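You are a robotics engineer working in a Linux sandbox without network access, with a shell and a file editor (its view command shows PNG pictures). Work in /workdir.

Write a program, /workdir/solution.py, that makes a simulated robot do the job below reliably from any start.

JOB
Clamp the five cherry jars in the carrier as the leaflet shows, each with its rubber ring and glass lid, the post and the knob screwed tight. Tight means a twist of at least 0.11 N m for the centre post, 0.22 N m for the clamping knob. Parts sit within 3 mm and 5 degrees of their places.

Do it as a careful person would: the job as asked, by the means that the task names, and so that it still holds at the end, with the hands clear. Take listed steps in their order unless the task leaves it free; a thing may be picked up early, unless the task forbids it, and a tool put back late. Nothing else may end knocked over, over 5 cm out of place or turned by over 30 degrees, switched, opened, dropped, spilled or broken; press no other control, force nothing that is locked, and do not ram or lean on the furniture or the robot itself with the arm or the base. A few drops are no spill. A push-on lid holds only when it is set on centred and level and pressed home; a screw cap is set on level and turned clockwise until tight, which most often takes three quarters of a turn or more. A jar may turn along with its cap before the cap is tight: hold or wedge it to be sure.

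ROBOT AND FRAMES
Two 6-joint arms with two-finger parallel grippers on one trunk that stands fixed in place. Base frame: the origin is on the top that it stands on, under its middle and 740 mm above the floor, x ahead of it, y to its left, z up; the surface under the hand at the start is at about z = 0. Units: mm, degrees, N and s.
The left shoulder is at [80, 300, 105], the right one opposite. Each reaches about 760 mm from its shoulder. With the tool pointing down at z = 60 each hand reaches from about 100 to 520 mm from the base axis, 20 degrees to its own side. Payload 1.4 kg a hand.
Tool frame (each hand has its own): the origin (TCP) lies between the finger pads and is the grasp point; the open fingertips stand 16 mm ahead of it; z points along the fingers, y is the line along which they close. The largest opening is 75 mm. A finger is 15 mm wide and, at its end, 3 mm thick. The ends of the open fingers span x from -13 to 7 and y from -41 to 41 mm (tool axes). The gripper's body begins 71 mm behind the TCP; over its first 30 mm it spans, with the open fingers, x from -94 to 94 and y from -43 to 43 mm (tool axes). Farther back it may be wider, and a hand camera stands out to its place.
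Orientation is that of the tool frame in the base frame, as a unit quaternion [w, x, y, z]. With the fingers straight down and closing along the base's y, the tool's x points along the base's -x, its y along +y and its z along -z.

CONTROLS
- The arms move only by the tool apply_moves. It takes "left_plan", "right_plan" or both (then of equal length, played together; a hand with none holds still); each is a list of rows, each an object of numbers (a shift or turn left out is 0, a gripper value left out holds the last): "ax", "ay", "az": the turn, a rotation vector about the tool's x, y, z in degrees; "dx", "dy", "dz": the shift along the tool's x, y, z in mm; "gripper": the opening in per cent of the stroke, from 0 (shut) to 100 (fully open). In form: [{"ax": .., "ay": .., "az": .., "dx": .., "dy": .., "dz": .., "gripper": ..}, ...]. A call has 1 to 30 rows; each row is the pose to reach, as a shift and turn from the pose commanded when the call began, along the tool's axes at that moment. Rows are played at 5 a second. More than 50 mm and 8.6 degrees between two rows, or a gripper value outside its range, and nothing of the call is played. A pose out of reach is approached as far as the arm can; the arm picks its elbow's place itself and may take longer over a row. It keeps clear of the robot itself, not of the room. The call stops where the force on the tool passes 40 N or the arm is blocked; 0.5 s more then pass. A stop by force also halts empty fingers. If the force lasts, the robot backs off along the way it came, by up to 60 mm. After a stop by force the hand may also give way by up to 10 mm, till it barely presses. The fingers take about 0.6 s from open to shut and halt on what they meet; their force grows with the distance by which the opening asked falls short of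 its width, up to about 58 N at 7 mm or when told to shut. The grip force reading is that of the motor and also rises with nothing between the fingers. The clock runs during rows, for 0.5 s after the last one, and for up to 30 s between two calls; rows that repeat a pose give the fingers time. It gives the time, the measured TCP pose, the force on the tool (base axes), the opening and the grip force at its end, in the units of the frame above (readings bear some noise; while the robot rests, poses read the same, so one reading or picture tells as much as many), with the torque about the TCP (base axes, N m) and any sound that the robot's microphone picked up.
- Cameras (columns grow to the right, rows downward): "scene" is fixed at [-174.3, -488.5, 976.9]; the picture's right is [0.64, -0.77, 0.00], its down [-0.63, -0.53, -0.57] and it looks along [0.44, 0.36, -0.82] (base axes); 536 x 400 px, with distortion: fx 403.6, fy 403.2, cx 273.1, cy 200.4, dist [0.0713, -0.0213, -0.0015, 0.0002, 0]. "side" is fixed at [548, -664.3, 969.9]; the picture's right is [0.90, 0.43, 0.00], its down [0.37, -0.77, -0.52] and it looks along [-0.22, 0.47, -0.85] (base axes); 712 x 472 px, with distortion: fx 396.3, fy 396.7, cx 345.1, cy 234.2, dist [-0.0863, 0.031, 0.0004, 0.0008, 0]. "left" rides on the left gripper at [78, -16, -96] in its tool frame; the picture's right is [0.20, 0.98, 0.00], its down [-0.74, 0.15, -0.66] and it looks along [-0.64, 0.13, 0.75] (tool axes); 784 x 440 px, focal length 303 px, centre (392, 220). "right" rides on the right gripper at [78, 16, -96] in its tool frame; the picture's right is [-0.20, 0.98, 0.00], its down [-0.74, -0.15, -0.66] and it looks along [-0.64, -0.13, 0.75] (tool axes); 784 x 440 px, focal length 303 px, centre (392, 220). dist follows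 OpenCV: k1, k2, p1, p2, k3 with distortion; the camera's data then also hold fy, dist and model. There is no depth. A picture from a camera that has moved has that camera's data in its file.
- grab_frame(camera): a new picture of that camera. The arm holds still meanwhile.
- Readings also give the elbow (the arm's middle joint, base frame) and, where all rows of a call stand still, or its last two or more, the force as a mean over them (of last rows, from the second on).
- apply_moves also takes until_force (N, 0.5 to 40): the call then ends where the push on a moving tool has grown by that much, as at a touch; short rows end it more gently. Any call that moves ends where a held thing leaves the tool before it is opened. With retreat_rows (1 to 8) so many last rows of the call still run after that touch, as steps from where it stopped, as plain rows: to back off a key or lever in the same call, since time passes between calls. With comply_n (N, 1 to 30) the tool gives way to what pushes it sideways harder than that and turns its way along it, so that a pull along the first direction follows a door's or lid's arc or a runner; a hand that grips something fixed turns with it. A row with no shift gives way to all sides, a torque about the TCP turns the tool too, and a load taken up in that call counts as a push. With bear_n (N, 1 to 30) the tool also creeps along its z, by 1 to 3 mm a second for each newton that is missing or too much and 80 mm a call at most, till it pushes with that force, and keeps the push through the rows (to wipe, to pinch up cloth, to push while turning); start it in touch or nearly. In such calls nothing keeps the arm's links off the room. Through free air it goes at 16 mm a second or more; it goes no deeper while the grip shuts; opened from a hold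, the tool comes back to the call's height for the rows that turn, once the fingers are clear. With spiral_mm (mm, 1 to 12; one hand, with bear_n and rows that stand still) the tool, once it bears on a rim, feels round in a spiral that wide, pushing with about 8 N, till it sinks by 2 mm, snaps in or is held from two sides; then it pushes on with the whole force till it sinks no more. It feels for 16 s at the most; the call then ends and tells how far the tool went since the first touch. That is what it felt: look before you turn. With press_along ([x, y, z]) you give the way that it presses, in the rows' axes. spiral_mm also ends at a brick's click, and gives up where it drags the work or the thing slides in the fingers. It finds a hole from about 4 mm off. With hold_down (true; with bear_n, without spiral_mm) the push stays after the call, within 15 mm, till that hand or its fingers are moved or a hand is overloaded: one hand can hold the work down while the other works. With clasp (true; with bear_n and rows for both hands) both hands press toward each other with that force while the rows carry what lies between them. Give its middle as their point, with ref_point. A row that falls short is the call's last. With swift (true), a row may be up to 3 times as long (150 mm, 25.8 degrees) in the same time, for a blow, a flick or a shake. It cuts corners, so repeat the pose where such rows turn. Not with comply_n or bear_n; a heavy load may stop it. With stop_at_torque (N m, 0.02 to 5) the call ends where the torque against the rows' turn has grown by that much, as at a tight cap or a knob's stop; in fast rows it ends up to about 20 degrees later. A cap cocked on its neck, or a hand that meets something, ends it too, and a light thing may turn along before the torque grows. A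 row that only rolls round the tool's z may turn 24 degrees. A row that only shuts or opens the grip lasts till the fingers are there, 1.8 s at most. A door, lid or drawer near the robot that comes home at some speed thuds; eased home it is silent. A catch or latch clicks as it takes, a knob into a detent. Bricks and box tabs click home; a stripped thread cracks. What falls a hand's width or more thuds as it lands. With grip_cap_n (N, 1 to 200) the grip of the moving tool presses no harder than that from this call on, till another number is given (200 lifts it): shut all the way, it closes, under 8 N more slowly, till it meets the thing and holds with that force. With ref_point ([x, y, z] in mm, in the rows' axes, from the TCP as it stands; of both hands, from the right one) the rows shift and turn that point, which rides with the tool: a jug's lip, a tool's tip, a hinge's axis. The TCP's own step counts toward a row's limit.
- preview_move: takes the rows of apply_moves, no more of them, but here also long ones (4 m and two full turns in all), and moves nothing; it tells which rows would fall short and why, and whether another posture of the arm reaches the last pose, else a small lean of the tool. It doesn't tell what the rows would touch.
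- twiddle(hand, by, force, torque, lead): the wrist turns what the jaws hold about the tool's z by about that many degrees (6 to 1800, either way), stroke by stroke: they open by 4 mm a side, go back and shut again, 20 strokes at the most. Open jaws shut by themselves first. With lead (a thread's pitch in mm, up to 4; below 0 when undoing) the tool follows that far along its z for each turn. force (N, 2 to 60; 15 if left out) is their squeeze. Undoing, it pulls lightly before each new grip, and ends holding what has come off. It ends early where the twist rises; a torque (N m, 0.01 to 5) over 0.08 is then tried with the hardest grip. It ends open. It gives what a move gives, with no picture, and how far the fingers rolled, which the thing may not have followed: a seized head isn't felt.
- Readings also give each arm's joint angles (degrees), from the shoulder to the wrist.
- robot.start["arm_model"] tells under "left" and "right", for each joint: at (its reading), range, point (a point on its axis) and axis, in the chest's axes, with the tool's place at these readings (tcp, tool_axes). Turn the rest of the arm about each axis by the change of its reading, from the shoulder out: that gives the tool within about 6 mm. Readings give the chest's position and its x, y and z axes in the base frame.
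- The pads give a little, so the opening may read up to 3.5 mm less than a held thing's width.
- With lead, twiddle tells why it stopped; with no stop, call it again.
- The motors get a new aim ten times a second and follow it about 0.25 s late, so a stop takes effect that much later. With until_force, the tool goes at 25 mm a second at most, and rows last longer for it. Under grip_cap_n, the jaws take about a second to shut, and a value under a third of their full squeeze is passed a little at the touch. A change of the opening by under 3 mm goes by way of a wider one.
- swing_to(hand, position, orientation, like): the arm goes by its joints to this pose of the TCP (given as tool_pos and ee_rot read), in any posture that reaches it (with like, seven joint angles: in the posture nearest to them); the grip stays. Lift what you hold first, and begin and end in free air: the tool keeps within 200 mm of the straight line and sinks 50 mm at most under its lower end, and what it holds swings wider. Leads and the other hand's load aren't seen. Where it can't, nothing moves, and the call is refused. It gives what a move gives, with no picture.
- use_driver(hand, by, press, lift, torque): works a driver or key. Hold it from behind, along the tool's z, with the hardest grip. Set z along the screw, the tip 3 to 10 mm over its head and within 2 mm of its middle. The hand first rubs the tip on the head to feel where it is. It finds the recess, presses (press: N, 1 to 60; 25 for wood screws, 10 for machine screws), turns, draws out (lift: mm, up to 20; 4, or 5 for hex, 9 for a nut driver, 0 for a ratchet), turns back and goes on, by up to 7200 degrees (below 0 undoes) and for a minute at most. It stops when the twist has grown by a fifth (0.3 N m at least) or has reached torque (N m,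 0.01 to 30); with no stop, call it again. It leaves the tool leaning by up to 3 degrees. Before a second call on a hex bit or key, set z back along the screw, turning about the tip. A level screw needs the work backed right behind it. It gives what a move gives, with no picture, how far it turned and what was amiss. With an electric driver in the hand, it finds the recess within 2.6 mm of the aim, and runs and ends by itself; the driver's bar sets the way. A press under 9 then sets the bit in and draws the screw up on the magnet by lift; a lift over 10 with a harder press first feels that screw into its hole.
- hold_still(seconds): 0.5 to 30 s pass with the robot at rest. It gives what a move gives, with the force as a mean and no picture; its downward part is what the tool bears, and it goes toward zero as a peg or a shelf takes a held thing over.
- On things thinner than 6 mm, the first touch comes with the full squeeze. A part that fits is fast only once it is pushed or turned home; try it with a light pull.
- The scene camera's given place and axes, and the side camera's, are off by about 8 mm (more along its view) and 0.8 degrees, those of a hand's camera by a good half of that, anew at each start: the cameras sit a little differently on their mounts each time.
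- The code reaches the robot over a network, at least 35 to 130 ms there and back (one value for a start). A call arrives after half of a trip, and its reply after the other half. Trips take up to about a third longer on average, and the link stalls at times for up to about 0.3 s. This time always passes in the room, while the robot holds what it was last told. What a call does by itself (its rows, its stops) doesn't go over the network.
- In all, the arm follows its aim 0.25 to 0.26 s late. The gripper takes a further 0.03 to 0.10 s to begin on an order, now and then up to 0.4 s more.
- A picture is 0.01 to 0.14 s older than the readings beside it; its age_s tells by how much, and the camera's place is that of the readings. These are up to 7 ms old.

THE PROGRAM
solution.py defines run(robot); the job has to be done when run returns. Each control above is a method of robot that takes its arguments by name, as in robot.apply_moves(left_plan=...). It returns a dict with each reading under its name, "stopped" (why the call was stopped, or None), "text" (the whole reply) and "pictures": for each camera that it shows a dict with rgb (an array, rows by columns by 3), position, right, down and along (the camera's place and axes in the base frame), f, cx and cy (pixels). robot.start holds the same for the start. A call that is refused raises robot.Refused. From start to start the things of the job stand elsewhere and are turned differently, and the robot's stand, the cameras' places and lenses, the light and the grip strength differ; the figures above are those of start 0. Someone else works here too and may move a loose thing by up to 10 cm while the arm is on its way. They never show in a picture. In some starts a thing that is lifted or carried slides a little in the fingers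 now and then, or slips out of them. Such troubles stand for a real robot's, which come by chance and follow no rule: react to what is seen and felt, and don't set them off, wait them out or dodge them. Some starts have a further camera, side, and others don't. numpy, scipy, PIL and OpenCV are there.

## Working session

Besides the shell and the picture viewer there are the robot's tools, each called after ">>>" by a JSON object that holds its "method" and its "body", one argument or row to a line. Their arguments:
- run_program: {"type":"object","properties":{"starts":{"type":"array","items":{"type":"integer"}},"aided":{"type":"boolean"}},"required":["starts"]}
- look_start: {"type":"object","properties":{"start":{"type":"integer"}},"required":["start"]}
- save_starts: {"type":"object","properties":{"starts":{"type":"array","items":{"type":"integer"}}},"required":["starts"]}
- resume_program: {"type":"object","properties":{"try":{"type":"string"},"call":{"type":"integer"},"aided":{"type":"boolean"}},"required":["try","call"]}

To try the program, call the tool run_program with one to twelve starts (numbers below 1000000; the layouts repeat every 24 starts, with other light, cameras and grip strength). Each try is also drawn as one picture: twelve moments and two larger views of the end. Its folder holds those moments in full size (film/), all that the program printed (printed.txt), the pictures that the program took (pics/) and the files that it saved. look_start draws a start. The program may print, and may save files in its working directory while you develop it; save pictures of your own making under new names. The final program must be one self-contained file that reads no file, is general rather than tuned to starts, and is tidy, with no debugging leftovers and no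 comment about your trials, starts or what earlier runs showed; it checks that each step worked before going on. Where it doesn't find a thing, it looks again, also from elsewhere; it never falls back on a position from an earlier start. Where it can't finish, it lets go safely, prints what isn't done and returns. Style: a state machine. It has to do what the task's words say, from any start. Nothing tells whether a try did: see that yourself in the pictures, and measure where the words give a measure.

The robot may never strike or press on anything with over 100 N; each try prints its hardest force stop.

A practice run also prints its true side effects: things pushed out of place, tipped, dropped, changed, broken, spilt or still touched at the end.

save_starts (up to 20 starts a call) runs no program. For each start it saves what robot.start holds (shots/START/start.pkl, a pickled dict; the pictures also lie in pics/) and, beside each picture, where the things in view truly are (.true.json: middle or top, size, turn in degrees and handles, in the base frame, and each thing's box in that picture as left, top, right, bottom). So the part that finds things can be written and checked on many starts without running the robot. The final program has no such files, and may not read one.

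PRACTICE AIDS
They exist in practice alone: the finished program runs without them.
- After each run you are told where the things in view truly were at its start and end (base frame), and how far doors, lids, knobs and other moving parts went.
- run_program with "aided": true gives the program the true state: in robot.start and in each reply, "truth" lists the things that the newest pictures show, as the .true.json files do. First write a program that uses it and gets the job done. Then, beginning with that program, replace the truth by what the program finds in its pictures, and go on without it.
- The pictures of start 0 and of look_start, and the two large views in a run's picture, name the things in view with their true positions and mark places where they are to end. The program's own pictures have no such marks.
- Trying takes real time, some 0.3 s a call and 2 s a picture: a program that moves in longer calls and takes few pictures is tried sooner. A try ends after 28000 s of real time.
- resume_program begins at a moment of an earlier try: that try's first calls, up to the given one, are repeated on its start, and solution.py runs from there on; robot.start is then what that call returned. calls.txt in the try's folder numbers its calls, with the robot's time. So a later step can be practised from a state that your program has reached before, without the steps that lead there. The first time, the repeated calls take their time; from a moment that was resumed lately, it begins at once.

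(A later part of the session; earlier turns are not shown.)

```bash
cd /workdir && cat src/d_picture.py src/e_belief.py
```

```text
# ---------------------------------------------------------------- pictures and outline fitting

FOCAL, CENTRE, SIZE = 303.2, np.array([391.5, 219.5]), np.array([784, 440])
LENS = np.array([[FOCAL, 0, CENTRE[0]], [0, FOCAL, CENTRE[1]], [0, 0, 1]])
MIRROR = np.diag([1., -1., 1., 1.])


def project(points):
    return points[..., :2] / np.maximum(points[..., 2:], 1) * FOCAL + CENTRE


def rays_of(pixels):
    return np.c_[(pixels - CENTRE) / FOCAL, np.ones(len(pixels))]


def sample(image, pixels):
    pixels = pixels.astype(np.float32)
    return cv2.remap(image, pixels[..., 0], pixels[..., 1], cv2.INTER_LINEAR)


def blurred(image, sigma):
    return cv2.GaussianBlur(image, (0, 0), sigma)


def ramp(x, zero, one):
    return np.clip((x - zero) / (one - zero), 0, 1)


# How much a pixel looks like each kind, from its log redness, blueness and lightness against the table's.
COLOURS = {
    "ring": lambda red, blue, light: ramp(red, .25, .85) * ramp(blue, -.1, -.28),
    "jar": lambda red, blue, light: ramp(red, .04, .36) * ramp(light, -.15, -.6) * ramp(blue, -.24, -.13),
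    "lid": lambda red, blue, light: ramp(red, -.01, -.27) * ramp(blue, .25, .08),
    "star": lambda red, blue, light: ramp(blue, .05, .68),
    "washer": lambda red, blue, light: ramp(blue, -.07, -.48) * ramp(red, .5, .35),
    "knob": lambda red, blue, light: ramp(light, -.5, -1.7) * ramp(np.abs(red), .45, .28) * ramp(blue, .4, .2),
    "stand": lambda red, blue, light: (ramp(red, .03, .19) * ramp(red, .45, .3)
                                       * ramp(blue, 0, -.1) * ramp(blue, -.45, -.3)),
}


class Picture:
    """A hand camera's picture, with the maps that outlines are matched against."""

    def __init__(self, rgb, table_tint=None):
        self.smooth = blurred(rgb.astype(np.float32), .7)
        log = np.log(self.smooth + 6)
        red, blue, light = log[..., 0] - log[..., 1], log[..., 2] - log[..., 1], log.mean(2)
        bright = light > np.percentile(light, 40)
        self.tint = np.array([np.median(red[bright]), np.median(blue[bright])])
        tint = self.tint if table_tint is None else table_tint.astype(np.float32)
        self.colour = red - tint[0], blue - tint[1], light - np.median(light[bright])
        self.hidden = np.zeros(light.shape, bool)
        root = blurred(np.log(self.smooth + 40), .6)
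        gx, gy = cv2.Scharr(root, -1, 1, 0) / 32, cv2.Scharr(root, -1, 0, 1) / 32
        energy = (gx ** 2 + gy ** 2).mean(2)
        floor = 5 * np.percentile(energy, 35) + 3e-5
        self.maps = {("edges", 0): np.dstack([(gx ** 2 - gy ** 2).mean(2), 2 * (gx * gy).mean(2)])
                     / (energy + floor)[..., None]}

    def map(self, kind, blur=0):
        """Likeness to a kind's colour, or for "edges" the doubled direction of the edges."""
        if (kind, blur) not in self.maps:
            self.maps[kind, blur] = blurred(self.map(kind), blur) if blur else COLOURS[kind](*self.colour)
        return self.maps[kind, blur]

    def shows(self, points):
        """Which points (camera frame) lie in the picture and beside the fingers."""
        pixels = project(points)
        inside = (points[:, 2] > 20) & (np.abs(pixels - CENTRE) < SIZE / 2 - 5).all(1)
        column, row = np.clip(pixels, 0, SIZE - 1).astype(int).T
        return inside & ~self.hidden[row, column]


class Outline:
    """The visible edge points of a kind at pose T in the camera frame; others are (kind, pose) that may hide it."""

    def __init__(self, picture, kind, T, others=()):
        self.picture, self.kind, self.T = picture, kind, T
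        solids, eye = SOLIDS[kind], inv(T)[:3, 3]
        edges = [solid.edges(eye) for solid in solids]
        points, tangents = (np.vstack(part) for part in zip(*edges))
        veiled = np.repeat([isinstance(solid, Plain) for solid in solids], [len(edge[0]) for edge in edges])
        index = np.flatnonzero(first_hit(solids, eye, points - eye) > 1 - .6 / norm(points - eye))
        whole = len(index)
        index = index[picture.shows(apply(T, points[index]))]
        for other, pose in others:
            rays = apply(T, points[index]) @ pose[:3, :3]
            index = index[first_hit(SOLIDS[other], inv(pose)[:3, 3], rays) > 1]
        self.share = len(index) / max(whole, 1)
        pixels = project(apply(T, points[index]))
        along = project(apply(T, points[index] + .1 * tangents[index])) - pixels
        normals = along[:, ::-1] * [1, -1] / (norm(along)[:, None] + 1e-9)
        behind, ahead = (np.isfinite(first_hit(solids, eye, rays_of(pixels + k * normals) @ T[:3, :3]))
                         for k in (-.4, .4))
        normals[ahead & ~behind] *= -1
        keep = (behind != ahead) | ~veiled[index]
        self.points, self.pixels, self.normals = points[index[keep]], pixels[keep], normals[keep]
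        self.coloured = (behind != ahead)[keep] & (kind in COLOURS)
        # From close by, the cherries look pale through a jar's thick foot.
        self.colourful = ramp(norm(eye), 210, 300) if kind == "jar" else 1

    def moved(self, steps, every=1):
        """Pixels of the points under each of several small steps (shift and turn in the thing's axes)."""
        points = self.points[::every]
        return project(apply(self.T, points + steps[:, None, :3] + np.cross(np.radians(steps[:, None, 3:]), points)))

    def edge_support(self, pixels, blur, every):
        normals = self.normals[::every]
        doubled = np.c_[normals[:, 0] ** 2 - normals[:, 1] ** 2, 2 * normals.prod(1)]
        return (sample(self.picture.map("edges", blur), pixels) * doubled).sum(2).mean(1)

    def support(self, pixels, blur, every=1):
        """How well the picture bears out the outline at these pixels: (edge, colour) between 0 and 1."""
        normals, coloured = self.normals[::every], self.coloured[::every]
        edge = self.edge_support(pixels, blur, every)
        if not coloured.any():
            return edge, edge
        likeness, reach = self.picture.map(self.kind, blur), max(blur, 2.) * normals[coloured]
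        pixels = pixels[:, coloured]
        return edge, (sample(likeness, pixels - reach) - sample(likeness, pixels + reach)).mean(1)

    def offsets(self, reach):
        """Distance along each normal to the picture's edge, and whether there is one."""
        steps = np.arange(-reach - 2, reach + 2.01, .5)
        line = self.pixels[:, None] + steps[:, None] * self.normals[:, None]
        along = (self.normals[:, ::-1] * [1, -1])[:, None]
        profile = sum(sample(self.picture.smooth, line + k * along) for k in (-1, 0, 1)) / 3
        slope = norm(profile[:, 2:] - profile[:, :-2])
        before, here, after = slope[:, 2:-4], slope[:, 3:-3], slope[:, 4:-2]
        peak = (here >= before) & (here >= after) & (here > 4)
        merit = np.sqrt(here) * peak * np.exp(-.5 * (steps[4:-4] / reach) ** 2)
        if self.coloured.any():
            likeness = sample(self.picture.map(self.kind), line)
            fall = likeness[:, :-8] - likeness[:, 8:] + likeness[:, 2:-6] - likeness[:, 6:-2]
            merit = np.where(self.coloured[:, None], merit * np.where(fall > .25, fall, 0), merit)
        best = np.arange(len(merit)), merit.argmax(1)
        bend = np.minimum(before[best] - 2 * here[best] + after[best], -1e-6)
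        return steps[4:-4][best[1]] + .25 * np.clip((before[best] - after[best]) / bend, -2, 2), merit[best] > 0

    def jacobian(self):
        """Pixels that each point moves along its normal for a small step."""
        depth = apply(self.T, self.points)[:, 2:]
        push = np.c_[self.normals * FOCAL, -((self.pixels - CENTRE) * self.normals).sum(1)] / depth @ self.T[:3, :3]
        return np.c_[push, np.radians(np.cross(self.points, push))]


def root_of(covariance):
    values, vectors = np.linalg.eigh(covariance)
    return vectors * np.sqrt(np.maximum(values, 0))


def search(outline, root, seed):
    """Coarse to fine sampling for the best step; steps are root @ (standard normal draws).

    Seed 0 starts widely; any other starts narrowly, from the best of many draws.
    """
    rng = np.random.default_rng(seed)
    every = len(outline.points) // 120 + 1
    mean, spread = np.zeros(6), 1.3 * np.eye(6)
    if seed:
        draws = rng.normal(size=(3000, 6)) @ spread
        edge = outline.edge_support(outline.moved(draws @ root.T, every), 1, every)
        mean, spread = draws[edge.argmax()], .08 * spread
    for _ in range(9):
        draws = mean + rng.normal(size=(300, 6)) @ spread.T
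        pixels = outline.moved(draws @ root.T, every)
        scatter = np.sqrt(pixels.var(0).mean())
        if scatter < .6:
            break
        blur = int(2 ** np.clip(np.round(np.log2(scatter / 2.5)), 0, 3))
        edge, colour = outline.support(pixels, blur, every)
        elite = draws[np.argsort(.002 * norm(draws) ** 2 - edge - colour * outline.colourful)[:16]]
        mean = (elite[:4].mean(0) + elite.mean(0)) / 2
        spread = root_of(.8 * np.cov(elite.T) + .12 * spread @ spread.T)
    return root @ mean


class Fit:
    """Pose of a kind in a picture, from a guess T and its covariance in the thing's axes.

    step leads from T to the pose found; information and pull state what the picture alone says about the step.
    """

    EDGE_NOISE, COMMON_NOISE = .5, np.array([.2, .2, .3])

    def __init__(self, picture, kind, T, covariance, others=(), seed=0):
        self.edge = self.colour = self.surprise = self.agreement = 0.
        self.outline = Outline(picture, kind, T, others)
        if not self.in_view:
            return
        root = root_of(covariance)
        self.step = search(self.outline, root, seed)
        for reach in (3., 2.5, 2., 1.5, 1.5):
            self.outline = Outline(picture, kind, T @ pose_of(self.step), others)
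            if not self.in_view:
                return
            self.refine(root, reach)
        self.edge, self.colour = (score[0] for score in self.outline.support(self.outline.pixels[None], 0))
        self.colour = max(self.colour, .15 * (1 - self.outline.colourful))

    @property
    def quality(self):
        return min(self.edge, self.colour)

    @property
    def score(self):
        return self.edge + self.agreement - .01 * self.surprise ** 2 if self.in_view else 0.

    @property
    def in_view(self):
        return len(self.outline.points) > 20 and self.outline.share > .2

    @property
    def good(self):
        return self.edge > .45 and self.colour > .1 and self.agreement > .3 and self.surprise < 10 * self.agreement

    @property
    def absent(self):
        return self.outline.share > .6 and len(self.outline.points) > 20 and min(self.edge / .4, self.colour / .07) < 1

    def refine(self, root, reach):
        """One robust Gauss-Newton step; a common shift and swell of the outline are allowed for."""
        outline = self.outline
        offsets, found = outline.offsets(reach)
        own = outline.jacobian()
        vague = VAGUE.get(outline.kind, 1)
        J = np.c_[own, np.c_[outline.normals, outline.coloured] * self.COMMON_NOISE * vague]
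        wanted, miss = offsets + own @ self.step, offsets
        spacing = np.median(norm(np.diff(outline.pixels, axis=0)))
        for _ in range(3):
            weight = found * min(spacing / 5, 1) / (vague * self.EDGE_NOISE * (1 + (miss / (.6 * reach)) ** 2)) ** 2
            H, g = J.T @ (J * weight[:, None]), J.T @ (weight * wanted)
            common = np.linalg.inv(H[6:, 6:] + np.eye(3))
            self.information = H[:6, :6] - H[:6, 6:] @ common @ H[6:, :6]
            self.pull = g[:6] - H[:6, 6:] @ common @ g[6:]
            draw = np.linalg.solve(np.eye(6) + root.T @ self.information @ root, root.T @ self.pull)
            self.step = root @ draw
            miss = wanted - J @ np.r_[self.step, common @ (g[6:] - H[6:, :6] @ self.step)]
        self.surprise = norm(draw)
        self.agreement = np.mean(found & (np.abs(miss) < .7))


# ---------------------------------------------------------------- the hand's own fingers in its camera

FINGER_RIM = np.array([[5.29, 24.3, -59.53], [6.79, 22.54, -48.18], [6.62, 7.36, -11.44], [6.45, 2.75, 15.26],
                       [6.94, -.05, 15.62], [-4.44, -.04, 15.76], [-17.15, 0., 1.76], [-40.16, 1.53, -23.67],
                       [-50.96, 2.27, -35.73]])
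FINGER_ROOT = np.array([[7, 0, -72], [7, 25, -72], [-94, 0, -60], [-94, 25, -60], [-70, 0, -48]])
PALM = np.array([[x, y, z] for x in (-94, 9) for y in (-62, 62) for z in (-66, -90)])


def nominal_mount(hand):
    return CAMERA if hand == "right" else MIRROR @ CAMERA @ np.diag([-1., 1., 1., 1.])


def finger_mask(mount, gap):
    """The pixels that the hand covers in its own camera."""
    mask = np.zeros(SIZE[::-1], np.uint8)
    finger = np.vstack([FINGER_RIM, FINGER_ROOT]) + [0, gap / 2, 0]
    for part in (finger[2:8], finger[[0, 1, 2, 7, 8, 9, 10, 11, 12, 13]], PALM):
        for side in (1, -1):
            pixels = project(apply(inv(mount), part * [1, side, 1]))
            cv2.fillConvexPoly(mask, cv2.convexHull(np.round(pixels).astype(np.int32)), 1)
    return cv2.dilate(mask, np.ones((9, 9), np.uint8)) > 0


def find_mount(hand, images, gap):
    """Where the camera truly sits on the hand, from the outline of the open fingers."""
    grey = np.mean([np.log(blurred(rgb.mean(2, np.float32), .7) + 20) for rgb in images], 0)
    rim = FINGER_RIM + [0, gap / 2, 0]
    lines = [segment(*(rim[i:i + 2] * [1, side, 1])[::side], 2.2) for side in (1, -1) for i in range(1, len(rim) - 1)]
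    points, tangents = (np.vstack(part) for part in zip(*lines))

    def pixels(mounts, along=0.):
        return project(apply(inv(mounts), points + along * tangents))

    nominal = nominal_mount(hand)
    along = pixels(nominal, .01) - pixels(nominal)
    normals = along[:, ::-1] * [-1, 1] / norm(along)[:, None]
    mounts = shift(*np.reshape(np.meshgrid(*[np.arange(-16, 16.1, 1.5)] * 3), (3, -1))) @ nominal
    soft, at = blurred(grey, 1.5), pixels(mounts)
    contrast = (sample(soft, at + 3 * normals) - sample(soft, at - 3 * normals)).mean(1)
    error = difference(mounts[contrast.argmax()], nominal)
    prior = np.diag(1 / np.array([6, 6, 6, .35, .35, .35]) ** 2)
    for reach in (6, 4, 3, 2, 2, 2):
        at = pixels(nudged(nominal, error))
        steps = np.arange(-reach - 1, reach + 1.01, .25)
        profile = np.exp(sample(grey, at[:, None] + steps[:, None] * normals[:, None]))
        slope = profile[:, 4:] - profile[:, :-4]
        peak = np.maximum(slope - .8 * slope.max(1, keepdims=True), 0) + 1e-9
        offsets = peak @ steps[2:-2] / peak.sum(1)
        J = np.stack([((pixels(nudged(nominal, error + .01 * d)) - at) * normals).sum(1) / .01 for d in np.eye(6)], 1)
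        weight = (slope.max(1) > 12) / (.3 * (1 + (3 * offsets / reach) ** 2)) ** 2
        error += np.linalg.solve(J.T @ (J * weight[:, None]) + prior, J.T @ (weight * offsets) - prior @ error)
    return nudged(nominal, error)


# ---------------------------------------------------------------- what is believed about arms and things

class Belief:
    """Kalman filter over small errors. Each owner has some slots and takes its corrections itself."""

    def __init__(self):
        self.covariance = np.zeros((0, 0))
        self.owners = []

    def enrol(self, owner, count):
        self.owners.append(owner)
        self.covariance = np.pad(self.covariance, (0, count))
        return np.arange(len(self.covariance) - count, len(self.covariance))

    def dismiss(self, owner):
        self.owners.remove(owner)
        self.covariance = np.delete(np.delete(self.covariance, owner.slots, 0), owner.slots, 1)
        for other in self.owners:
            other.slots = other.slots - len(owner.slots) * (other.slots[0] > owner.slots[0])

    def age(self, slots, keep, noise):
        """Keep so much of the old errors in these slots and add new ones."""
        self.covariance[slots] *= keep
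        self.covariance[:, slots] *= keep
        self.covariance[np.ix_(slots, slots)] += noise

    def spread(self, A):
        return A @ self.covariance @ A.T

    def update(self, A, information, pull):
        cross = self.covariance @ A.T
        gain = cross @ np.linalg.inv(np.eye(len(A)) + information @ A @ cross)
        self.covariance -= gain @ information @ cross.T
        self.covariance = (self.covariance + self.covariance.T) / 2
        correction = gain @ pull
        for owner in self.owners:
            owner.correct(correction[owner.slots])


class Arm:
    """Where a tool truly is, given its motors' readings."""

    # Joint zeros, joint gains, sag under weight, shift and tilt of the base, shift of the tool, and a passing rest.
    ZERO, GAIN, SAG, BASE, TOOL, REST = (slice(6 * i, 6 * i + 6) for i in range(6))
    MEAN = np.array([0, .45, .5, .5, 0, 0, 0, 0, 0, 0, -.3, 0, 0, 0, 0, 0, 0, 0,
                     3, 0, -.5, 0, -.9, 0, 0, 0, 0, 0, 0, 0, 0, 0, 0, 0, 0, 0])
    SIGMA = np.array([.6, .6, .7, 2.2, 2, 2.2, .15, .3, .3, .3, .3, .2, 0, .5, .5, 1, 1.5, 0,
                      12, 8, 2.5, .25, .4, 0, .7, .7, .9, .15, .15, .1, .7, .7, .7, .22, .22, .18])
    USUAL = np.array([0., 24.7, 75., 80., 0., 0.])

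    def __init__(self, belief, hand):
        self.belief, self.hand, self.errors = belief, hand, self.MEAN.astype(float)
        self.slots = belief.enrol(self, len(self.MEAN))
        self.q, self.gap, self.bears, self.held = self.USUAL, 75., 0., None
        self.mount, self.tints, self.barred = nominal_mount(hand), [], np.zeros((0, 6))
        self.usual_levers = self.levers(self.USUAL)
        belief.age(self.slots, 0, np.diag(self.SIGMA ** 2))

    def trust_usual_posture(self):
        """The readings are about right for the TCP's place in the usual posture."""
        read = forward(self.hand, self.USUAL)
        A = (adjoint(shift(*-read[:3, 3])) @ self.jacobian(self.USUAL))[:3]
        self.belief.update(A, np.eye(3) / 2.5 ** 2, (read - self.true_pose(self.USUAL))[:3, 3] / 2.5 ** 2)

    def correct(self, correction):
        self.errors = self.errors + correction

    def axes(self, q):
        """Direction of each joint's axis, a point on it, and the tool's pose."""
        frames = links(self.hand, q)
        directions = [sign * frame[..., :3, axis] for frame, axis, sign
                      in zip(frames, (Z, Y, Y, Y, X, Z), (1, 1, 1, 1, -1, -1))]
        return np.stack(directions, -2), np.stack([frame[..., :3, 3] for frame in frames[:6]], -2), frames[6]

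    def levers(self, q):
        """Lever of the hand's weight about each joint, in units of 300 mm."""
        directions, origins, tool = self.axes(q)
        return np.cross(apply(tool, np.array([[-40., 0., -90.]])) - origins, directions)[..., 2] / 300

    def terms(self, q):
        return np.ones_like(q), np.radians(q - self.USUAL), self.levers(q) - self.usual_levers

    def joint_errors(self, q):
        return sum(term * self.errors[part] for term, part in zip(self.terms(q), (self.ZERO, self.GAIN, self.SAG)))

    def outer_errors(self):
        """Small poses before and after the chain of joints."""
        base, errors = shift(*base_of(self.hand)), self.errors
        return base @ pose_of(errors[self.BASE]) @ inv(base), pose_of(errors[self.TOOL] + errors[self.REST])

    def true_links(self, q):
        before, after = self.outer_errors()
        frames = [before @ frame for frame in links(self.hand, q + self.joint_errors(q))]
        return frames[:6] + [frames[6] @ after]

    def true_pose(self, q):
        return self.true_links(q)[6]

    def joints_for(self, T):
        """The readings at which the tool truly is at T."""
        before, after = self.outer_errors()
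        q = inverse(self.hand, inv(before) @ T @ inv(after))
        return q - self.joint_errors(q - self.errors[self.ZERO])

    @property
    def pose(self):
        return self.true_pose(self.q)

    @property
    def camera(self):
        return self.pose @ self.mount

    def jacobian(self, q=None):
        q = self.q if q is None else q
        directions, origins, tool = self.axes(q)
        turns = np.c_[np.radians(np.cross(origins, directions)), directions].T
        J = np.zeros((6, len(self.belief.covariance)))
        J[:, self.slots] = np.hstack([turns * term for term in self.terms(q)]
                                     + [adjoint(shift(*base_of(self.hand))), adjoint(tool), adjoint(tool)])
        return J

    def bar(self):
        """Keep away from the present posture from now on."""
        self.barred = np.vstack([self.barred, self.q])

    def moved_to(self, q):
        keep = np.exp(-norm(q - self.q) / 20 - .02)
        self.errors[self.REST] *= keep
        self.belief.age(self.slots[self.REST], keep, np.diag((1 - keep ** 2) * self.SIGMA[self.REST] ** 2))
        self.q = q


class Thing:
    """A part or other object; its pose is kept in the frame of what carries it (None for the table)."""

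    def __init__(self, belief, kind, pose, sigma, parent=None):
        self.belief, self.kind = belief, kind
        self.slots = belief.enrol(self, 6)
        self.credit, self.tumbles = 0., 0
        self.seen = self.strayed = self.placed = False
        self.put(pose, sigma, parent)

    def put(self, local, sigma, parent=None, fallen=False):
        """Start afresh at a pose in the parent's frame; sigma is along the parent's axes.

        A fallen thing is one that may lie anyhow and on anything.
        """
        self.local, self.parent, self.fallen = local, parent, fallen
        self.belief.age(self.slots, 0, self.noise(sigma))

    def noise(self, sigma):
        A = np.kron(np.eye(2), self.local[:3, :3].T)
        return A @ np.diag(np.square(sigma)) @ A.T

    def loosen(self, sigma):
        self.belief.age(self.slots, 1, self.noise(sigma))

    def correct(self, correction):
        self.local = self.local @ pose_of(correction)

    @property
    def pose(self):
        return self.local if self.parent is None else self.parent.pose @ self.local

    @property
    def at(self):
        return self.pose[:3, 3]

    @property
    def lost(self):
        return self.fallen and self.credit < .5

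    def jacobian(self):
        J = np.zeros((6, len(self.belief.covariance))) if self.parent is None else self.parent.jacobian()
        J[:, self.slots] += adjoint(self.pose)
        return J
```

```bash
cd /workdir && cat tmp/m1.py; cat src/f_scene.py src/f_tfallen.py
```

```text
exec(open('tmp/r1.py').read().split("if __name__")[0])
import builtins
def note(*a): builtins.print(*[str(x)[:150] for x in a]) if not str(a[0]).startswith(' ') else None
def dump(*a): pass
class Mock:
    Refused=KeyError
    def __init__(s,job):
        s.job=job; s.T={h:forward(h,a.q) for h,a in job.scene.arms.items()}; s.gap={h:a.gap for h,a in job.scene.arms.items()}; s.n=0; s.kw=None; s.truth=None; s.start=s.reply()
    def reply(s,stopped=None):
        r=dict(stopped=stopped,text='',time=0)
        for h,T in s.T.items():
            r[h+'_tool_pos']=T[:3,3]; r[h+'_ee_rot']=np.roll(Rotation.from_matrix(T[:3,:3]).as_quat(),1); r[h+'_finger_gap']=s.gap[h]; r[h+'_force']=[0,0,0]; r[h+'_ft_torque']=[0,0,0]; r[h+'_gripper_force']=0
        return r
    def apply_moves(s,**kw):
        s.n+=1
        for h in SIDE:
            rows=kw.get(h+'_plan')
            if rows:
                P=np.array([np.eye(4)]+[pose_of([r[k] for k in ROW_KEYS]) for r in rows]); d=vector_of(inv(P[:-1])@P[1:])
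                assert len(rows)<=30 and norm(d[:,:3]).max()<50 and norm(d[:,3:]).max()<8.6,(d,)
                s.T[h]=s.T[h]@P[-1]
                if 'gripper' in rows[-1]: s.gap[h]=rows[-1]['gripper']*.75 or GRIPS[s.job.thing.kind].width
        return s.reply('torque' if 'stop_at_torque' in kw else None)
def go(run,ck,ns,kind,steps):
    job,n,name=undump(f'runs/{run}/'+ck); sc,thing,shots,_=shots_of(run,ns,kind)
    for t in job.scene.things: t.fallen=False
    job.body.robot=Mock(job); job.n0=0
    pool=[Shot(job.scene.arms[s.arm.hand],*s[1:]) for s in shots]
    def look(self,*w):
        for t in self.scene.things: t.seen=not t.lost
        return pool.pop(0) if pool else None
    Job.look=look
    real=globals().setdefault('_loc',locate)
    def loc(scene,thing,shots):
        if shots[-1] is not None: ok=real(scene,thing,shots)
        else:
            P=LAST[0]; ok=True
            if kind=='post': thing.put(shift(*P[:2,3],9.5)@turn(Z,bearing(P[:3,2]))@turn(Y,90),[1]*6,fallen=True)
            else: thing.put(upright([*P[:2,3],0],yaw_of(P)),flat(2))
            thing.credit=2
        note('LOCATE',ok,fmt(thing.at,0)); return ok
    globals()['locate']=loc
    LAST=[None]; lose=globals().setdefault('_lose',Job.lose)
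    def lose2(self): LAST[0]=self.thing.pose; lose(self)
    Job.lose=lose2
    state=State(name)
    for i in range(steps):
        try: state=job.step(state)
        except Trouble as e: state=State.RECOVER
        if not state: break
go('025_start48','ck0064_recover.pkl',[67,69,71,73],'post',24)
go('025_start68','ck0507_recover.pkl',[510,536,538,541],'ring',24)
go('025_start53','ck0692_recover.pkl',[695,697,699,702],'star',18)


# ---------------------------------------------------------------- finding and following things in pictures

TABLE_STEP, TABLE_CORNER, TABLE_SIZE = 2.5, np.array([-120., -900.]), (370, 720)

# Per kind: height at which it shows best from above, inner and outer radius there, radius that tells its turn.
FOOTPRINTS = {"carrier": (22, 28, 34, POCKET_RADIUS), "ring": (2, 23, 29, 33), "lid": (9, 0, 27, 0),
              "star": (6, 0, 22, 45), "jar": (45, 0, 24, 0), "washer": (7, 0, 12, 0), "knob": (17, 0, 17, 0),
              "stand": (10, 0, 26, 0)}
# Spots on a ring's tab, beside and beyond it, and last on the ring's wall, with their weights.
TAB_SPOTS = np.array([[x, y, 1.5, 1 / 9] for x in (31, 33, 35) for y in (-4, 0, 4)]
                     + [[x, y, 1.5, -1 / 6] for x, y in ((32, -8), (35, -8), (32, 8), (35, 8), (42, -3), (42, 3))]
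                     + [[25.75, 0, 3, 0]])


def flat(xy, yaw=0.):
    """Sigma of a thing that stays level on what it stands on."""
    return [xy, xy, 0, 0, 0, yaw]


def laid_flat(image, plane, size):
    """The image laid onto a grid, and the depth of each cell; plane takes (column, row, 1) into the camera's frame."""
    laid = cv2.warpPerspective(image, LENS @ plane, size, flags=cv2.INTER_LINEAR | cv2.WARP_INVERSE_MAP)
    return laid, plane[2, 0] * np.arange(size[0]) + plane[2, 1] * np.arange(size[1])[:, None] + plane[2, 2]


def from_above(image, camera, height):
    """The image laid onto a level plane, with x along its columns and y along its rows."""
    grid = np.array([[TABLE_STEP, 0, TABLE_CORNER[0]], [0, TABLE_STEP, TABLE_CORNER[1]], [0, 0, height], [0, 0, 1]])
    laid, depth = laid_flat(image, inv(camera)[:3] @ grid, TABLE_SIZE)
    return laid * ((depth > 40) & (depth < 640))


def band(inner, outer):
    """Averaging kernel over a circular band, and the direction of each of its cells."""
    reach = int(outer / TABLE_STEP) + 1
    y, x = np.mgrid[-reach:reach + 1, -reach:reach + 1] * TABLE_STEP
    cells = (np.hypot(x, y) >= inner) & (np.hypot(x, y) <= outer)
    return cells / cells.sum(), np.arctan2(y, x)


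def candidates(picture, camera, kind, floor):
    """Poses at which the picture suggests a thing of this kind standing on that level, best first."""
    height, inner, outer, turn_radius = FOOTPRINTS[kind]
    kernel, direction = band(inner, outer)
    yaws = np.arange(0, PERIOD[kind], 4.) if turn_radius else np.zeros(1)
    spokes = polar(turn_radius / TABLE_STEP, yaws[:, None] + np.arange(0, 360, PERIOD[kind] or 360)).transpose(1, 2, 0)
    if kind == "carrier":
        laid = from_above(np.log(picture.smooth.mean(2) + 40), camera, floor + height)
        gx, gy = cv2.Scharr(laid, -1, 1, 0) / 32, cv2.Scharr(laid, -1, 0, 1) / 32
        energy = gx ** 2 + gy ** 2 + 3e-4
        laid = (cv2.filter2D((gx ** 2 - gy ** 2) / energy, -1, kernel * np.cos(2 * direction))
                + cv2.filter2D(2 * gx * gy / energy, -1, kernel * np.sin(2 * direction)))
        laid = cv2.dilate(laid, np.ones((3, 3), np.uint8))
        response = np.max([np.mean([np.roll(laid, -np.round(spoke[::-1]).astype(int), (0, 1)) for spoke in five], 0)
                           for five in spokes], 0)
    else:
        laid = from_above(picture.map(kind) * ~picture.hidden, camera, floor + height)
        response = cv2.filter2D(laid, -1, kernel) - cv2.filter2D(laid, -1, band(outer + 5, outer + 12)[0])
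    response = blurred(response, 1)
    peaks = np.argwhere((response == cv2.dilate(response, np.ones((17, 17), np.uint8))) & (response > .2))
    for row, column in sorted(peaks, key=lambda peak: -response[tuple(peak)])[:2 + 2 * COUNT[kind]]:
        yaw = yaws[sample(laid, spokes + [column, row]).sum(1).argmax()]
        yield upright([*(TABLE_CORNER + TABLE_STEP * np.array([column, row])), floor], yaw)


LEAFLET_LEAN, LEAFLET_STEP = 29.5, 4.
# The leaflet's drawings: across, up, radius, darkness.
LEAFLET_BLOTS = [(-101, 52, 37, .5), (101, 52, 34, 1), (-152, 130, 28, .4), (-50, 133, 29, .6), (50, 112, 18, .6),
                 (152, 112, 16, .5), (150, 145, 11, 1.5), (-152, 222, 31, .6), (-52, 212, 23, .4), (50, 220, 28, .4),
                 (150, 220, 28, .3)] + [(across, 289, 9, .6) for across in range(-190, 90, 14)]


def find_leaflet(views):
    """Pose of the leaflet's lower edge, from (picture, camera pose) pairs."""
    up, across = np.mgrid[0:308:LEAFLET_STEP, -212:213:LEAFLET_STEP]
    blots = [darkness * (np.hypot(across - a, up - b) < radius) for a, b, radius, darkness in LEAFLET_BLOTS]
    pattern = blurred(np.max(blots, 0).astype(np.float32), 1)
    pattern -= blurred(pattern, 6)
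    maps = []
    for picture, camera in views:
        light, shown = np.clip(picture.colour[2], -1.5, .3), (~picture.hidden).astype(np.float32)
        maps.append((np.dstack([blurred(light, 1), shown]), inv(camera)))
    grid = np.array([[0, 0, 0], [-LEAFLET_STEP, 0, 720], [0, LEAFLET_STEP, 0], [0, 0, 1]])

    def best_at(x, yaw):
        frame, total = upright([x, 0, 0], yaw), 0
        for image, view in maps:
            laid, depth = laid_flat(image, view[:3] @ frame @ turn(Y, LEAFLET_LEAN) @ grid, (361, len(up)))
            light, shown = laid[..., 0], ((laid[..., 1] > .99) & (depth > 60)).astype(np.float32)
            total += shown * np.clip(blurred(light * shown, 6) / (blurred(shown, 6) + 1e-6) - light, -.3, .3)
        scores = cv2.matchTemplate(total, pattern, cv2.TM_CCORR)[0]
        return scores.max() * (1 - .01 * abs(yaw)), x, yaw, frame @ shift(y=720 - 212 - LEAFLET_STEP * scores.argmax())

    _, x, yaw, pose = max((best_at(x, 0) for x in range(400, 760, 12)), key=itemgetter(0))
    for step in (2, 1):
        nearby = [best_at(x + 4 * step * i, yaw + 2 * step * j) for i, j in product((-1, 0, 1), repeat=2)]
        _, x, yaw, pose = max(nearby, key=itemgetter(0))
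    return pose


def to_easel(leaflet, points):
    """Distance, or a little less, from points to the wedge that the leaflet stands as."""
    x, y, z = np.moveaxis(apply(inv(leaflet), points), -1, 0)
    sine, cosine = polar(1, LEAFLET_LEAN)[::-1]
    return np.maximum.reduce([z * sine - x * cosine - 4, np.abs(y) - 216, z - 275, x - 260])


class Scene:
    """The arms and things as far as the hand cameras have shown them."""

    def __init__(self):
        self.belief = Belief()
        self.arms = {hand: Arm(self.belief, hand) for hand in SIDE}
        for arm in self.arms.values():
            arm.trust_usual_posture()
        self.things, self.leaflet, self.rack = [], None, np.zeros((0, 4))

    def all(self, kind):
        return [thing for thing in self.things if thing.kind == kind]

    def one(self, kind):
        return next(iter(self.all(kind)), None)

    def wall(self):
        """How far ahead there is room for certain."""
        return max([690.] + [thing.at[0] + 45 for thing in self.things])

    def add(self, kind, pose, sigma, parent=None):
        self.things.append(Thing(self.belief, kind, pose, sigma, parent))
        return self.things[-1]

    def forget(self, thing):
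        for child in [other for other in self.things if other.parent is thing]:
            self.forget(child)
        self.things.remove(thing)
        self.belief.dismiss(thing)

    def picture_of(self, arm, rgb):
        picture = Picture(rgb, np.median(arm.tints, 0) if arm.tints else None)
        picture.hidden = finger_mask(arm.mount, arm.gap)
        return picture

    def link(self, arm, thing):
        """Matrix from the filter's errors to the step of a thing against the arm's camera."""
        return adjoint(inv(thing.pose)) @ (thing.jacobian() - arm.jacobian())

    def fit(self, camera, picture, kind, pose, covariance, skip=None, seed=0):
        view = inv(camera)
        T = view @ pose
        middle, size = apply(T, np.array([[0, 0, HEIGHT[kind] / 2]]))[0], np.hypot(RADIUS[kind], HEIGHT[kind] / 2)
        others = []
        for other in self.things:
            if other is not skip and other.credit > .5:
                place = view @ other.pose
                centre = apply(place, np.array([[0, 0, HEIGHT[other.kind] / 2]]))[0]
                reach = np.hypot(RADIUS[other.kind], HEIGHT[other.kind] / 2)
                along = np.clip(centre @ middle / (middle @ middle), 0, 1)
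                if norm(centre - along * middle) < reach + size * along:
                    others.append((other.kind, place))
        return Fit(picture, kind, T, covariance, others, seed)

    def accept(self, arm, thing, fit):
        self.belief.update(self.link(arm, thing), fit.information, fit.pull)
        thing.credit = min(max(thing.credit, 0) + 2 * fit.quality * fit.outline.share, 4)
        thing.seen = True
        if thing.kind == "ring":
            self.find_tab(arm, fit.outline.picture, thing)

    def find_tab(self, arm, picture, ring):
        """Turn a ring to where the picture shows its tab; in the hand it can have turned only a little."""
        angles = np.arange(-25., 26) if ring is arm.held else np.arange(-180., 180)
        points = apply(inv(arm.camera) @ ring.pose @ turn(Z, angles), TAB_SPOTS[:, :3])
        shown = picture.shows(points.reshape(-1, 3)).reshape(len(angles), -1).all(1)
        red, blue = (sample(colour, project(points)) for colour in picture.colour[:2])
        wall = max(np.percentile(red[:, -1], 70), .75)
        scores = ramp(red, .6 * wall, .9 * wall) * ramp(blue, -.1, -.28) @ TAB_SPOTS[:, 3] * shown
        best = angles[scores.argmax()]
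        if scores.max() > max(.65, scores[np.abs(wrap(angles - best)) > 25].max(initial=0) + .25):
            angle = best + np.average(wrap(angles - best), weights=np.maximum(scores - .75 * scores.max(), 0))
            if abs(angle) > 2.5:
                ring.local = ring.local @ turn(Z, angle)
                ring.loosen(flat(0, 2))

    def measure(self, arm, picture, thing, doubt=None):
        """Fit a thing where it is expected, or within doubt (a covariance) of there if that fits clearly better."""
        covariance = self.belief.spread(self.link(arm, thing))
        fit = self.fit(arm.camera, picture, thing.kind, thing.pose, covariance, thing)
        if doubt is not None and fit.in_view:
            rivals = [self.fit(arm.camera, picture, thing.kind, thing.pose, covariance + doubt, thing, seed)
                      for seed in range(8)]
            rival = max(rivals, key=lambda rival: rival.score * rival.good)
            if rival.good and rival.score > fit.score + .22:
                self.belief.age(thing.slots, 1, doubt)
                fit, thing.strayed = rival, norm(rival.step * [1, 1, 1, .6, .6, 0]) > 1.5
        if fit.good:
            self.accept(arm, thing, fit)
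        elif fit.absent:
            thing.credit = min(thing.credit, 2 if doubt is None else 0) - 200 / max(norm(fit.outline.T[:3, 3]), 200)

    def follow(self, arm, picture, wanted=()):
        """Measure all known things, those that show best first; wanted ones are also sought off their places."""
        distance = {thing: norm(thing.at - arm.camera[:3, 3]) for thing in self.things}
        rank = {thing: (distance[thing] - RADIUS[thing.kind]) * TRICKY.get(thing.kind, 1) for thing in self.things}
        for thing in sorted(self.things, key=rank.get):
            thing.seen = thing.strayed = False
            if (shows_well(arm.camera, thing.at) or distance[thing] < 200) and not thing.lost:
                self.measure(arm, picture, thing, doubt_of(thing) if thing in wanted else None)

    def sight(self, arm, picture, kind):
        """Guess and fit for each thing of a kind that stands loose in the picture and was not seen there yet."""
        floors = [0.] if kind != "ring" else [RACK_HEIGHT] if self.leaflet is None else [RACK_HEIGHT, 0.]
        for floor in floors:
            for pose in candidates(picture, arm.camera, kind, floor):
                taken = any(thing.seen and overlap(kind, pose, thing) for thing in self.things)
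                if not taken and self.possible(arm, pose[:3, 3]):
                    doubt = np.add(flat(7 if kind == "jar" else 4, 4 * bool(PERIOD[kind])), [0, 0, 4, 1, 1, 0])
                    stale = next((thing for thing in self.all(kind) if overlap(kind, pose, thing)), None)
                    fit = self.fit(arm.camera, picture, kind, pose, np.diag(doubt ** 2), stale)
                    if fit.good and fit.outline.share > .5:
                        yield pose, fit

    def discover(self, arm, picture, kinds):
        """Add the things of these kinds that the picture shows and that are not known yet."""
        for kind in kinds:
            for pose, fit in self.sight(arm, picture, kind):
                self.accept(arm, self.add(kind, pose, unplaced(kind)), fit)

    def missed(self, kind):
        """The loose things of a kind that the pictures no longer bear out."""
        return [thing for thing in self.all(kind)
                if thing.credit < .5 and not (thing.seen or thing.placed or isinstance(thing.parent, Arm))]

    def refind(self, arm, picture):
        """Take what stands in a new place for the nearest thing of its kind that is missed."""
        for kind in FOOTPRINTS:
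            known = self.all(kind)
            if len(known) >= COUNT[kind] and not self.missed(kind) or any(thing.lost for thing in known):
                continue
            for pose, fit in self.sight(arm, picture, kind):
                there = [thing for thing in self.all(kind) if overlap(kind, pose, thing)]
                if not there and len(self.all(kind)) < COUNT[kind]:
                    there = [self.add(kind, pose, unplaced(kind))]
                thing = min(there or self.missed(kind), key=lambda thing: norm(thing.at - pose[:3, 3]), default=None)
                if thing and not (thing.placed or thing.fallen or thing is arm.held):
                    self.move(thing, pose)
                    self.accept(arm, thing, fit)

    def move(self, thing, pose):
        """Put a thing elsewhere on the table; what it carries is taken to have turned as little as may be."""
        change = yaw_of(pose) - yaw_of(thing.pose)
        for child in [other for other in self.things if other.parent is thing]:
            child.local = turn(Z, wrap(change, PERIOD[thing.kind] or 1) - change) @ child.local
        thing.put(pose, unplaced(thing.kind))

    def possible(self, arm, point):
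        """Whether a place is within reach, in good view, and clear of the robot's feet and the leaflet."""
        reach = min(norm((point - base_of(hand))[:2]) for hand in SIDE)
        ray = np.linspace(arm.camera[:3, 3], point, 30)
        return (70 < reach < 720 and norm(point[:2]) > 65 and shows_well(arm.camera, point)
                and (self.leaflet is None or to_easel(self.leaflet, ray).min() > 0))

    def prune(self, spare=0):
        """Forget the loose things that are least borne out where they overlap others or are too many."""
        kept = []
        for thing in sorted(self.things, key=lambda thing: (thing.parent is None, -thing.credit)):
            many = sum(other.kind == thing.kind for other in kept) >= COUNT[thing.kind] + spare * (thing.credit > 0)
            clash = any(overlap(thing.kind, thing.pose, other) for other in kept if other.parent is None)
            if thing.parent is None and (many or clash):
                self.forget(thing)
            else:
                kept.append(thing)

    def survey(self, shots):
        """Build the scene from (arm, joint angles, image): find the things, then measure them all afresh."""
        start = self.belief.covariance.copy()
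        for arm in self.arms.values():
            images = [rgb for owner, _, rgb in shots if owner is arm]
            arm.tints, arm.mount = [Picture(rgb).tint for rgb in images], find_mount(arm.hand, images, arm.gap)
        for arm, q, rgb in shots:
            arm.moved_to(q)
            picture = self.picture_of(arm, rgb)
            self.follow(arm, picture)
            self.discover(arm, picture, FOOTPRINTS)
            self.prune(spare=3)
        self.leaflet = find_leaflet((self.picture_of(arm, rgb), arm.true_pose(q) @ arm.mount) for arm, q, rgb in shots)
        for thing in [thing for thing in self.things if to_easel(self.leaflet, thing.at[None])[0] < -10]:
            self.forget(thing)
        self.prune(spare=1)
        self.belief.covariance = np.pad(start / 2, (0, len(self.belief.covariance) - len(start)))
        for thing in self.things:
            thing.put(thing.local, flat(8, 3 * bool(PERIOD[thing.kind])))
            thing.credit = min(thing.credit, .6)
        for arm, q, rgb in shots:
            arm.moved_to(q)
            self.follow(arm, self.picture_of(arm, rgb))
        self.prune()
        rings = np.array(sorted((ring.at for ring in self.all("ring")), key=lambda at: at[1]))
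        if len(rings) > 1:
            along = (rings[-1] - rings[0]) / norm(rings[-1] - rings[0])
            self.rack = np.array([[*at[:2], 19, RACK_HEIGHT]
                                  for at in segment(rings[0] - 30 * along, rings[-1] + 30 * along, 10)[0]])


def unplaced(kind):
    return np.add(flat(50, 30 * bool(PERIOD[kind])), [0, 0, .1, .05, .05, 0])


def doubt_of(thing):
    """Covariance of a step that a thing may have made unnoticed."""
    kind, yaw = thing.kind, 10 * bool(PERIOD[thing.kind])
    if isinstance(thing.parent, Arm):
        pads = adjoint(inv(thing.local) @ shift(z=GRIPS[kind].depth))
        sigma = [1.5, .4, 1.5, 1, 2 if kind == "knob" else 5, 4 if kind == "ring" else 1]
        return pads @ np.diag(np.square(sigma)) @ pads.T + np.diag([0, 0, 3. ** 2, 0, 0, 0])
    if thing.fallen:
        return thing.noise([4, 4, 3, 7, 7, 7])
    if thing.parent is None:
        return thing.noise(np.add(flat(7, yaw), [0, 0, 2, 3, 3, 0] if kind == "ring" else 0))
    return thing.noise([0, 0, 1, 0, 0, yaw] if thing.placed else [2.5, 2.5, 3, 6, 6, yaw])


def shows_well(camera, point):
    """Whether a place is near enough, and seen steeply enough, to be measured."""
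    ray = point - camera[:3, 3]
    return norm(ray) < 540 and -ray[2] > .3 * norm(ray) and ray @ camera[:3, 2] > 0


def overlap(kind, pose, thing):
    """Whether a thing of this kind at this pose would stand in another one's place."""
    radii = [min(RADIUS[k], 30) if k == "star" else RADIUS[k] for k in (kind, thing.kind)]
    return norm((pose[:3, 3] - thing.at)[:2]) < .8 * sum(radii) and thing.at[2] < 40


# ---------------------------------------------------------------- finding a thing that has fallen

REVERSIBLE = ("ring", "lid", "washer")
ASKEW = 4.5


class Shot(NamedTuple):
    arm: Arm
    gap: float
    camera: np.ndarray
    rgb: np.ndarray


class View(NamedTuple):
    """A picture, its camera's pose, and its maps (edges and colour) of what no known thing accounts for."""
    picture: Picture
    camera: np.ndarray
    maps: np.ndarray


def view_for(scene, thing, shot):
    picture, view = scene.picture_of(shot.arm, shot.rgb), inv(shot.camera)
    picture.hidden = finger_mask(shot.arm.mount, shot.gap)
    known = picture.hidden.astype(np.uint8)
    lookalikes = [apply(other.pose, skin(other.kind) * 1.1) for other in scene.all(thing.kind)
                  if other is not thing and other.credit > .5]
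    if thing.kind in ("post", "washer"):
        lookalikes += [np.c_[column[:2] + polar(30, np.arange(0, 360, 45)).T, np.full(8, 8)] for column in scene.rack]
        sheet, tile = scene.leaflet @ turn(Y, LEAFLET_LEAN), np.array([[0, y, z] for y in (-35, 35) for z in (-35, 35)])
        lookalikes += [apply(sheet, tile + [0, y, z]) for y in range(-190, 191, 63) for z in range(25, 300, 63)]
    for points in lookalikes:
        if apply(view, points)[:, 2].min() > 20:
            cv2.fillConvexPoly(known, cv2.convexHull(project(apply(view, points)).astype(np.int32)), 1)
    edges = picture.map("edges") * (1 - known[..., None])
    if thing.kind not in COLOURS:
        return View(picture, shot.camera, np.dstack([edges, 0 * known]))
    colour = picture.map(thing.kind) * (1 - known)
    return View(picture, shot.camera, np.dstack([edges * cv2.dilate(colour, np.ones((7, 7)))[..., None], colour]))


def probes(kind):
    """A sample of a kind's edge points as seen from along its x, and their tangents."""
    if kind == "post":
        edges = [segment([0, side * radius, low], [0, side * radius, high], 2)
                 for side in (1, -1) for radius, low, high in ((9.9, 0, 79), (3.65, 79, 124))]
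        edges += [segment([0, -9, z], [0, 9, z], 2) for z in (0, 79)]
    else:
        edges = [solid.edges(np.array([1e3, 0, 0])) for solid in SOLIDS[kind]]
    points, tangents = (np.vstack(part) for part in zip(*edges))
    chosen = np.linspace(0, len(points) - 1, 48).astype(int)
    return points[chosen], tangents[chosen]


def guesses(thing, view, rng, count=8000):
    """Poses near where the thing was lost that have one of their edges along an edge in the picture."""
    kind, (points, tangents), eye = thing.kind, probes(thing.kind), view.camera[:3, 3]
    edges = blurred(view.maps[..., :2], 1 if kind in COLOURS else 3)
    telling = norm(edges).ravel().astype(float) ** 3 + 1e-12
    rows, columns = np.unravel_index(rng.choice(telling.size, 10 * count, p=telling / telling.sum()), SIZE[::-1])
    pixels, along = np.c_[columns, rows], polar(1, bearing(edges[rows, columns]) / 2 + 90).T
    rays, onward = (rays_of(at) @ view.camera[:3, :3].T for at in (pixels, pixels + along))
    heights = rng.uniform(0, 1, len(rays)) ** 1.5 * 130
    spots = eye + rays * ((eye[2] - heights) / np.maximum(-rays[:, 2], .01))[:, None]
    near = np.flatnonzero(norm((spots - thing.at)[:, :2]) < rng.uniform(100, 240, len(spots)))[:3 * count]
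    spots, planes, probe = spots[near], np.cross(rays, onward)[near], rng.integers(len(points), size=len(near))
    tilts = rng.uniform(*((72, 108) if kind == "post" else (0, 180)), len(near)) * (rng.random(len(near)) > .2)
    leaning = turn(Y, tilts) @ turn(Z, rng.uniform(0, 360, len(near)))
    edge = (leaning[:, :3, :3] @ tangents[probe, :, None])[..., 0]
    cosines = -planes[:, 2] * edge[:, 2] / (norm(planes[:, :2]) * norm(edge[:, :2]) + 1e-12)
    aside = np.degrees(np.arccos(np.clip(cosines, -1, 1))) * rng.choice((-1, 1), len(near))
    poses = shift(*spots.T) @ turn(Z, bearing(planes) - bearing(edge) + aside) @ leaning @ shift(*-points[probe].T)
    lowest = apply(poses, points)[..., 2].min(1)
    return poses[(lowest > -5) & (lowest < (30 if kind == "post" else 130))][:count]


def rating(kind, poses, views, blur):
    """How well edges and colour bear out each pose; nothing can lie under the table's top."""
    points, tangents = probes(kind)
    total = np.minimum(apply(poses, points)[..., 2].min(1) + 3, 0)
    for view in views:
        T = inv(view.camera) @ poses
        if kind not in ("ring", "star"):
            T = T @ turn(Z, bearing(inv(T)[:, :3, 3]))
        pixels = project(apply(T, points))
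        x, y = np.moveaxis(project(apply(T, points + tangents)) - pixels, -1, 0)
        straight, skew, colour = np.moveaxis(sample(blurred(view.maps, blur), pixels), -1, 0)
        total += ((straight * (y * y - x * x) - 2 * skew * x * y) / (x * x + y * y + 1e-6) + colour / 2).mean(1)
    return total


def likely_poses(thing, views):
    """The few best poses, bred from many guesses in ever finer steps."""
    rng, kind = np.random.default_rng(0), thing.kind
    poses = np.vstack([guesses(thing, view, rng) for view in views])
    if len(poses) < 6:
        return []
    ratings = np.hstack([rating(kind, part, views, 4) for part in np.array_split(poses, 6)])
    middle, scale = shift(z=HEIGHT[kind] / 2), np.repeat([1, 75 / max(RADIUS[kind], HEIGHT[kind] / 2)], 3)
    for keep, size in ((500, 6), (300, 5), (150, 4), (80, 3), (40, 2.2), (20, 1.6), (10, 1.2)):
        steps = rng.normal(size=(24, 6)) * rng.uniform(.2, 1, (24, 1)) * size * scale
        steps = middle @ np.array([np.eye(4), *map(pose_of, steps)]) @ inv(middle)
        poses = poses[np.argsort(-ratings)]
        cells = np.round((poses @ middle)[:, :3, 3] / (20 if kind == "post" else 3))
        broods = poses[np.sort(np.unique(cells, axis=0, return_index=True)[1])[:keep], None] @ steps
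        table = rating(kind, broods.reshape(-1, 4, 4), views, size / 1.5).reshape(broods.shape[:2])
        poses, ratings = broods[np.arange(len(broods)), table.argmax(1)], table.max(1)
    return list(poses)


def polished(scene, thing, pose, views):
    """Score and pose after fitting a guess to all views together; two at least must bear it out."""
    sigma = np.array([2.5, 2.5, 2.5, 4, 4, 15 if thing.kind == "post" else 4])
    for strict in (False, thing.kind not in COLOURS):
        fits = [scene.fit(view.camera, view.picture, thing.kind, pose, np.diag(sigma ** 2), thing) for view in views]
        fits = [fit for fit in fits if fit.in_view and fit.good and fit.agreement > .6 * strict]
        if len(fits) < 2:
            return 0, pose
        information = sum((fit.information for fit in fits), np.diag(1 / sigma ** 2))
        pose = pose @ pose_of(np.linalg.solve(information, sum(fit.pull for fit in fits)))
    rivals = [other.at for other in scene.all(thing.kind) if other is not thing and other.credit > .5]
    vacant = (to_easel(scene.leaflet, pose[None, :3, 3])[0] > 5 and apply(pose, probes(thing.kind)[0])[:, 2].min() > -6
              and all(norm(at - pose[:3, 3]) > 25 for at in rivals))
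    vivid = thing.kind == "jar" or np.mean([fit.colour for fit in fits]) > .47
    return vacant * vivid * sum(fit.score * np.sqrt(fit.outline.share) for fit in fits), pose


def locate(scene, thing, shots):
    """Find a thing that may lie anyhow from several shots, and tell whether that worked."""
    kind, views = thing.kind, [view_for(scene, thing, shot) for shot in shots]
    poses = likely_poses(thing, views)
    if kind in FOOTPRINTS:
        poses += [pose for view in views[-2:] for pose in candidates(view.picture, view.camera, kind, 0)]
    flip = shift(z=HEIGHT[kind]) @ turn(X, 180)
    if kind in ("knob", "star"):
        poses += [pose @ flip for pose in poses]
    score, pose = max((polished(scene, thing, pose, views) for pose in poses), key=itemgetter(0), default=(0, None))
    if not score:
        return False
    if kind in REVERSIBLE and tilt_of(pose) > 90:
        pose = pose @ flip
    if tilt_of(pose) > ASKEW or pose[2, 3] > 4:
        thing.put(pose, [2.5, 2.5, 2.5, 4, 4, 4], fallen=True)
    else:
        thing.put(upright([*pose[:2, 3], 0], yaw_of(pose)), flat(3, 5 * bool(PERIOD[kind])))
    thing.credit = 2
    return True
```

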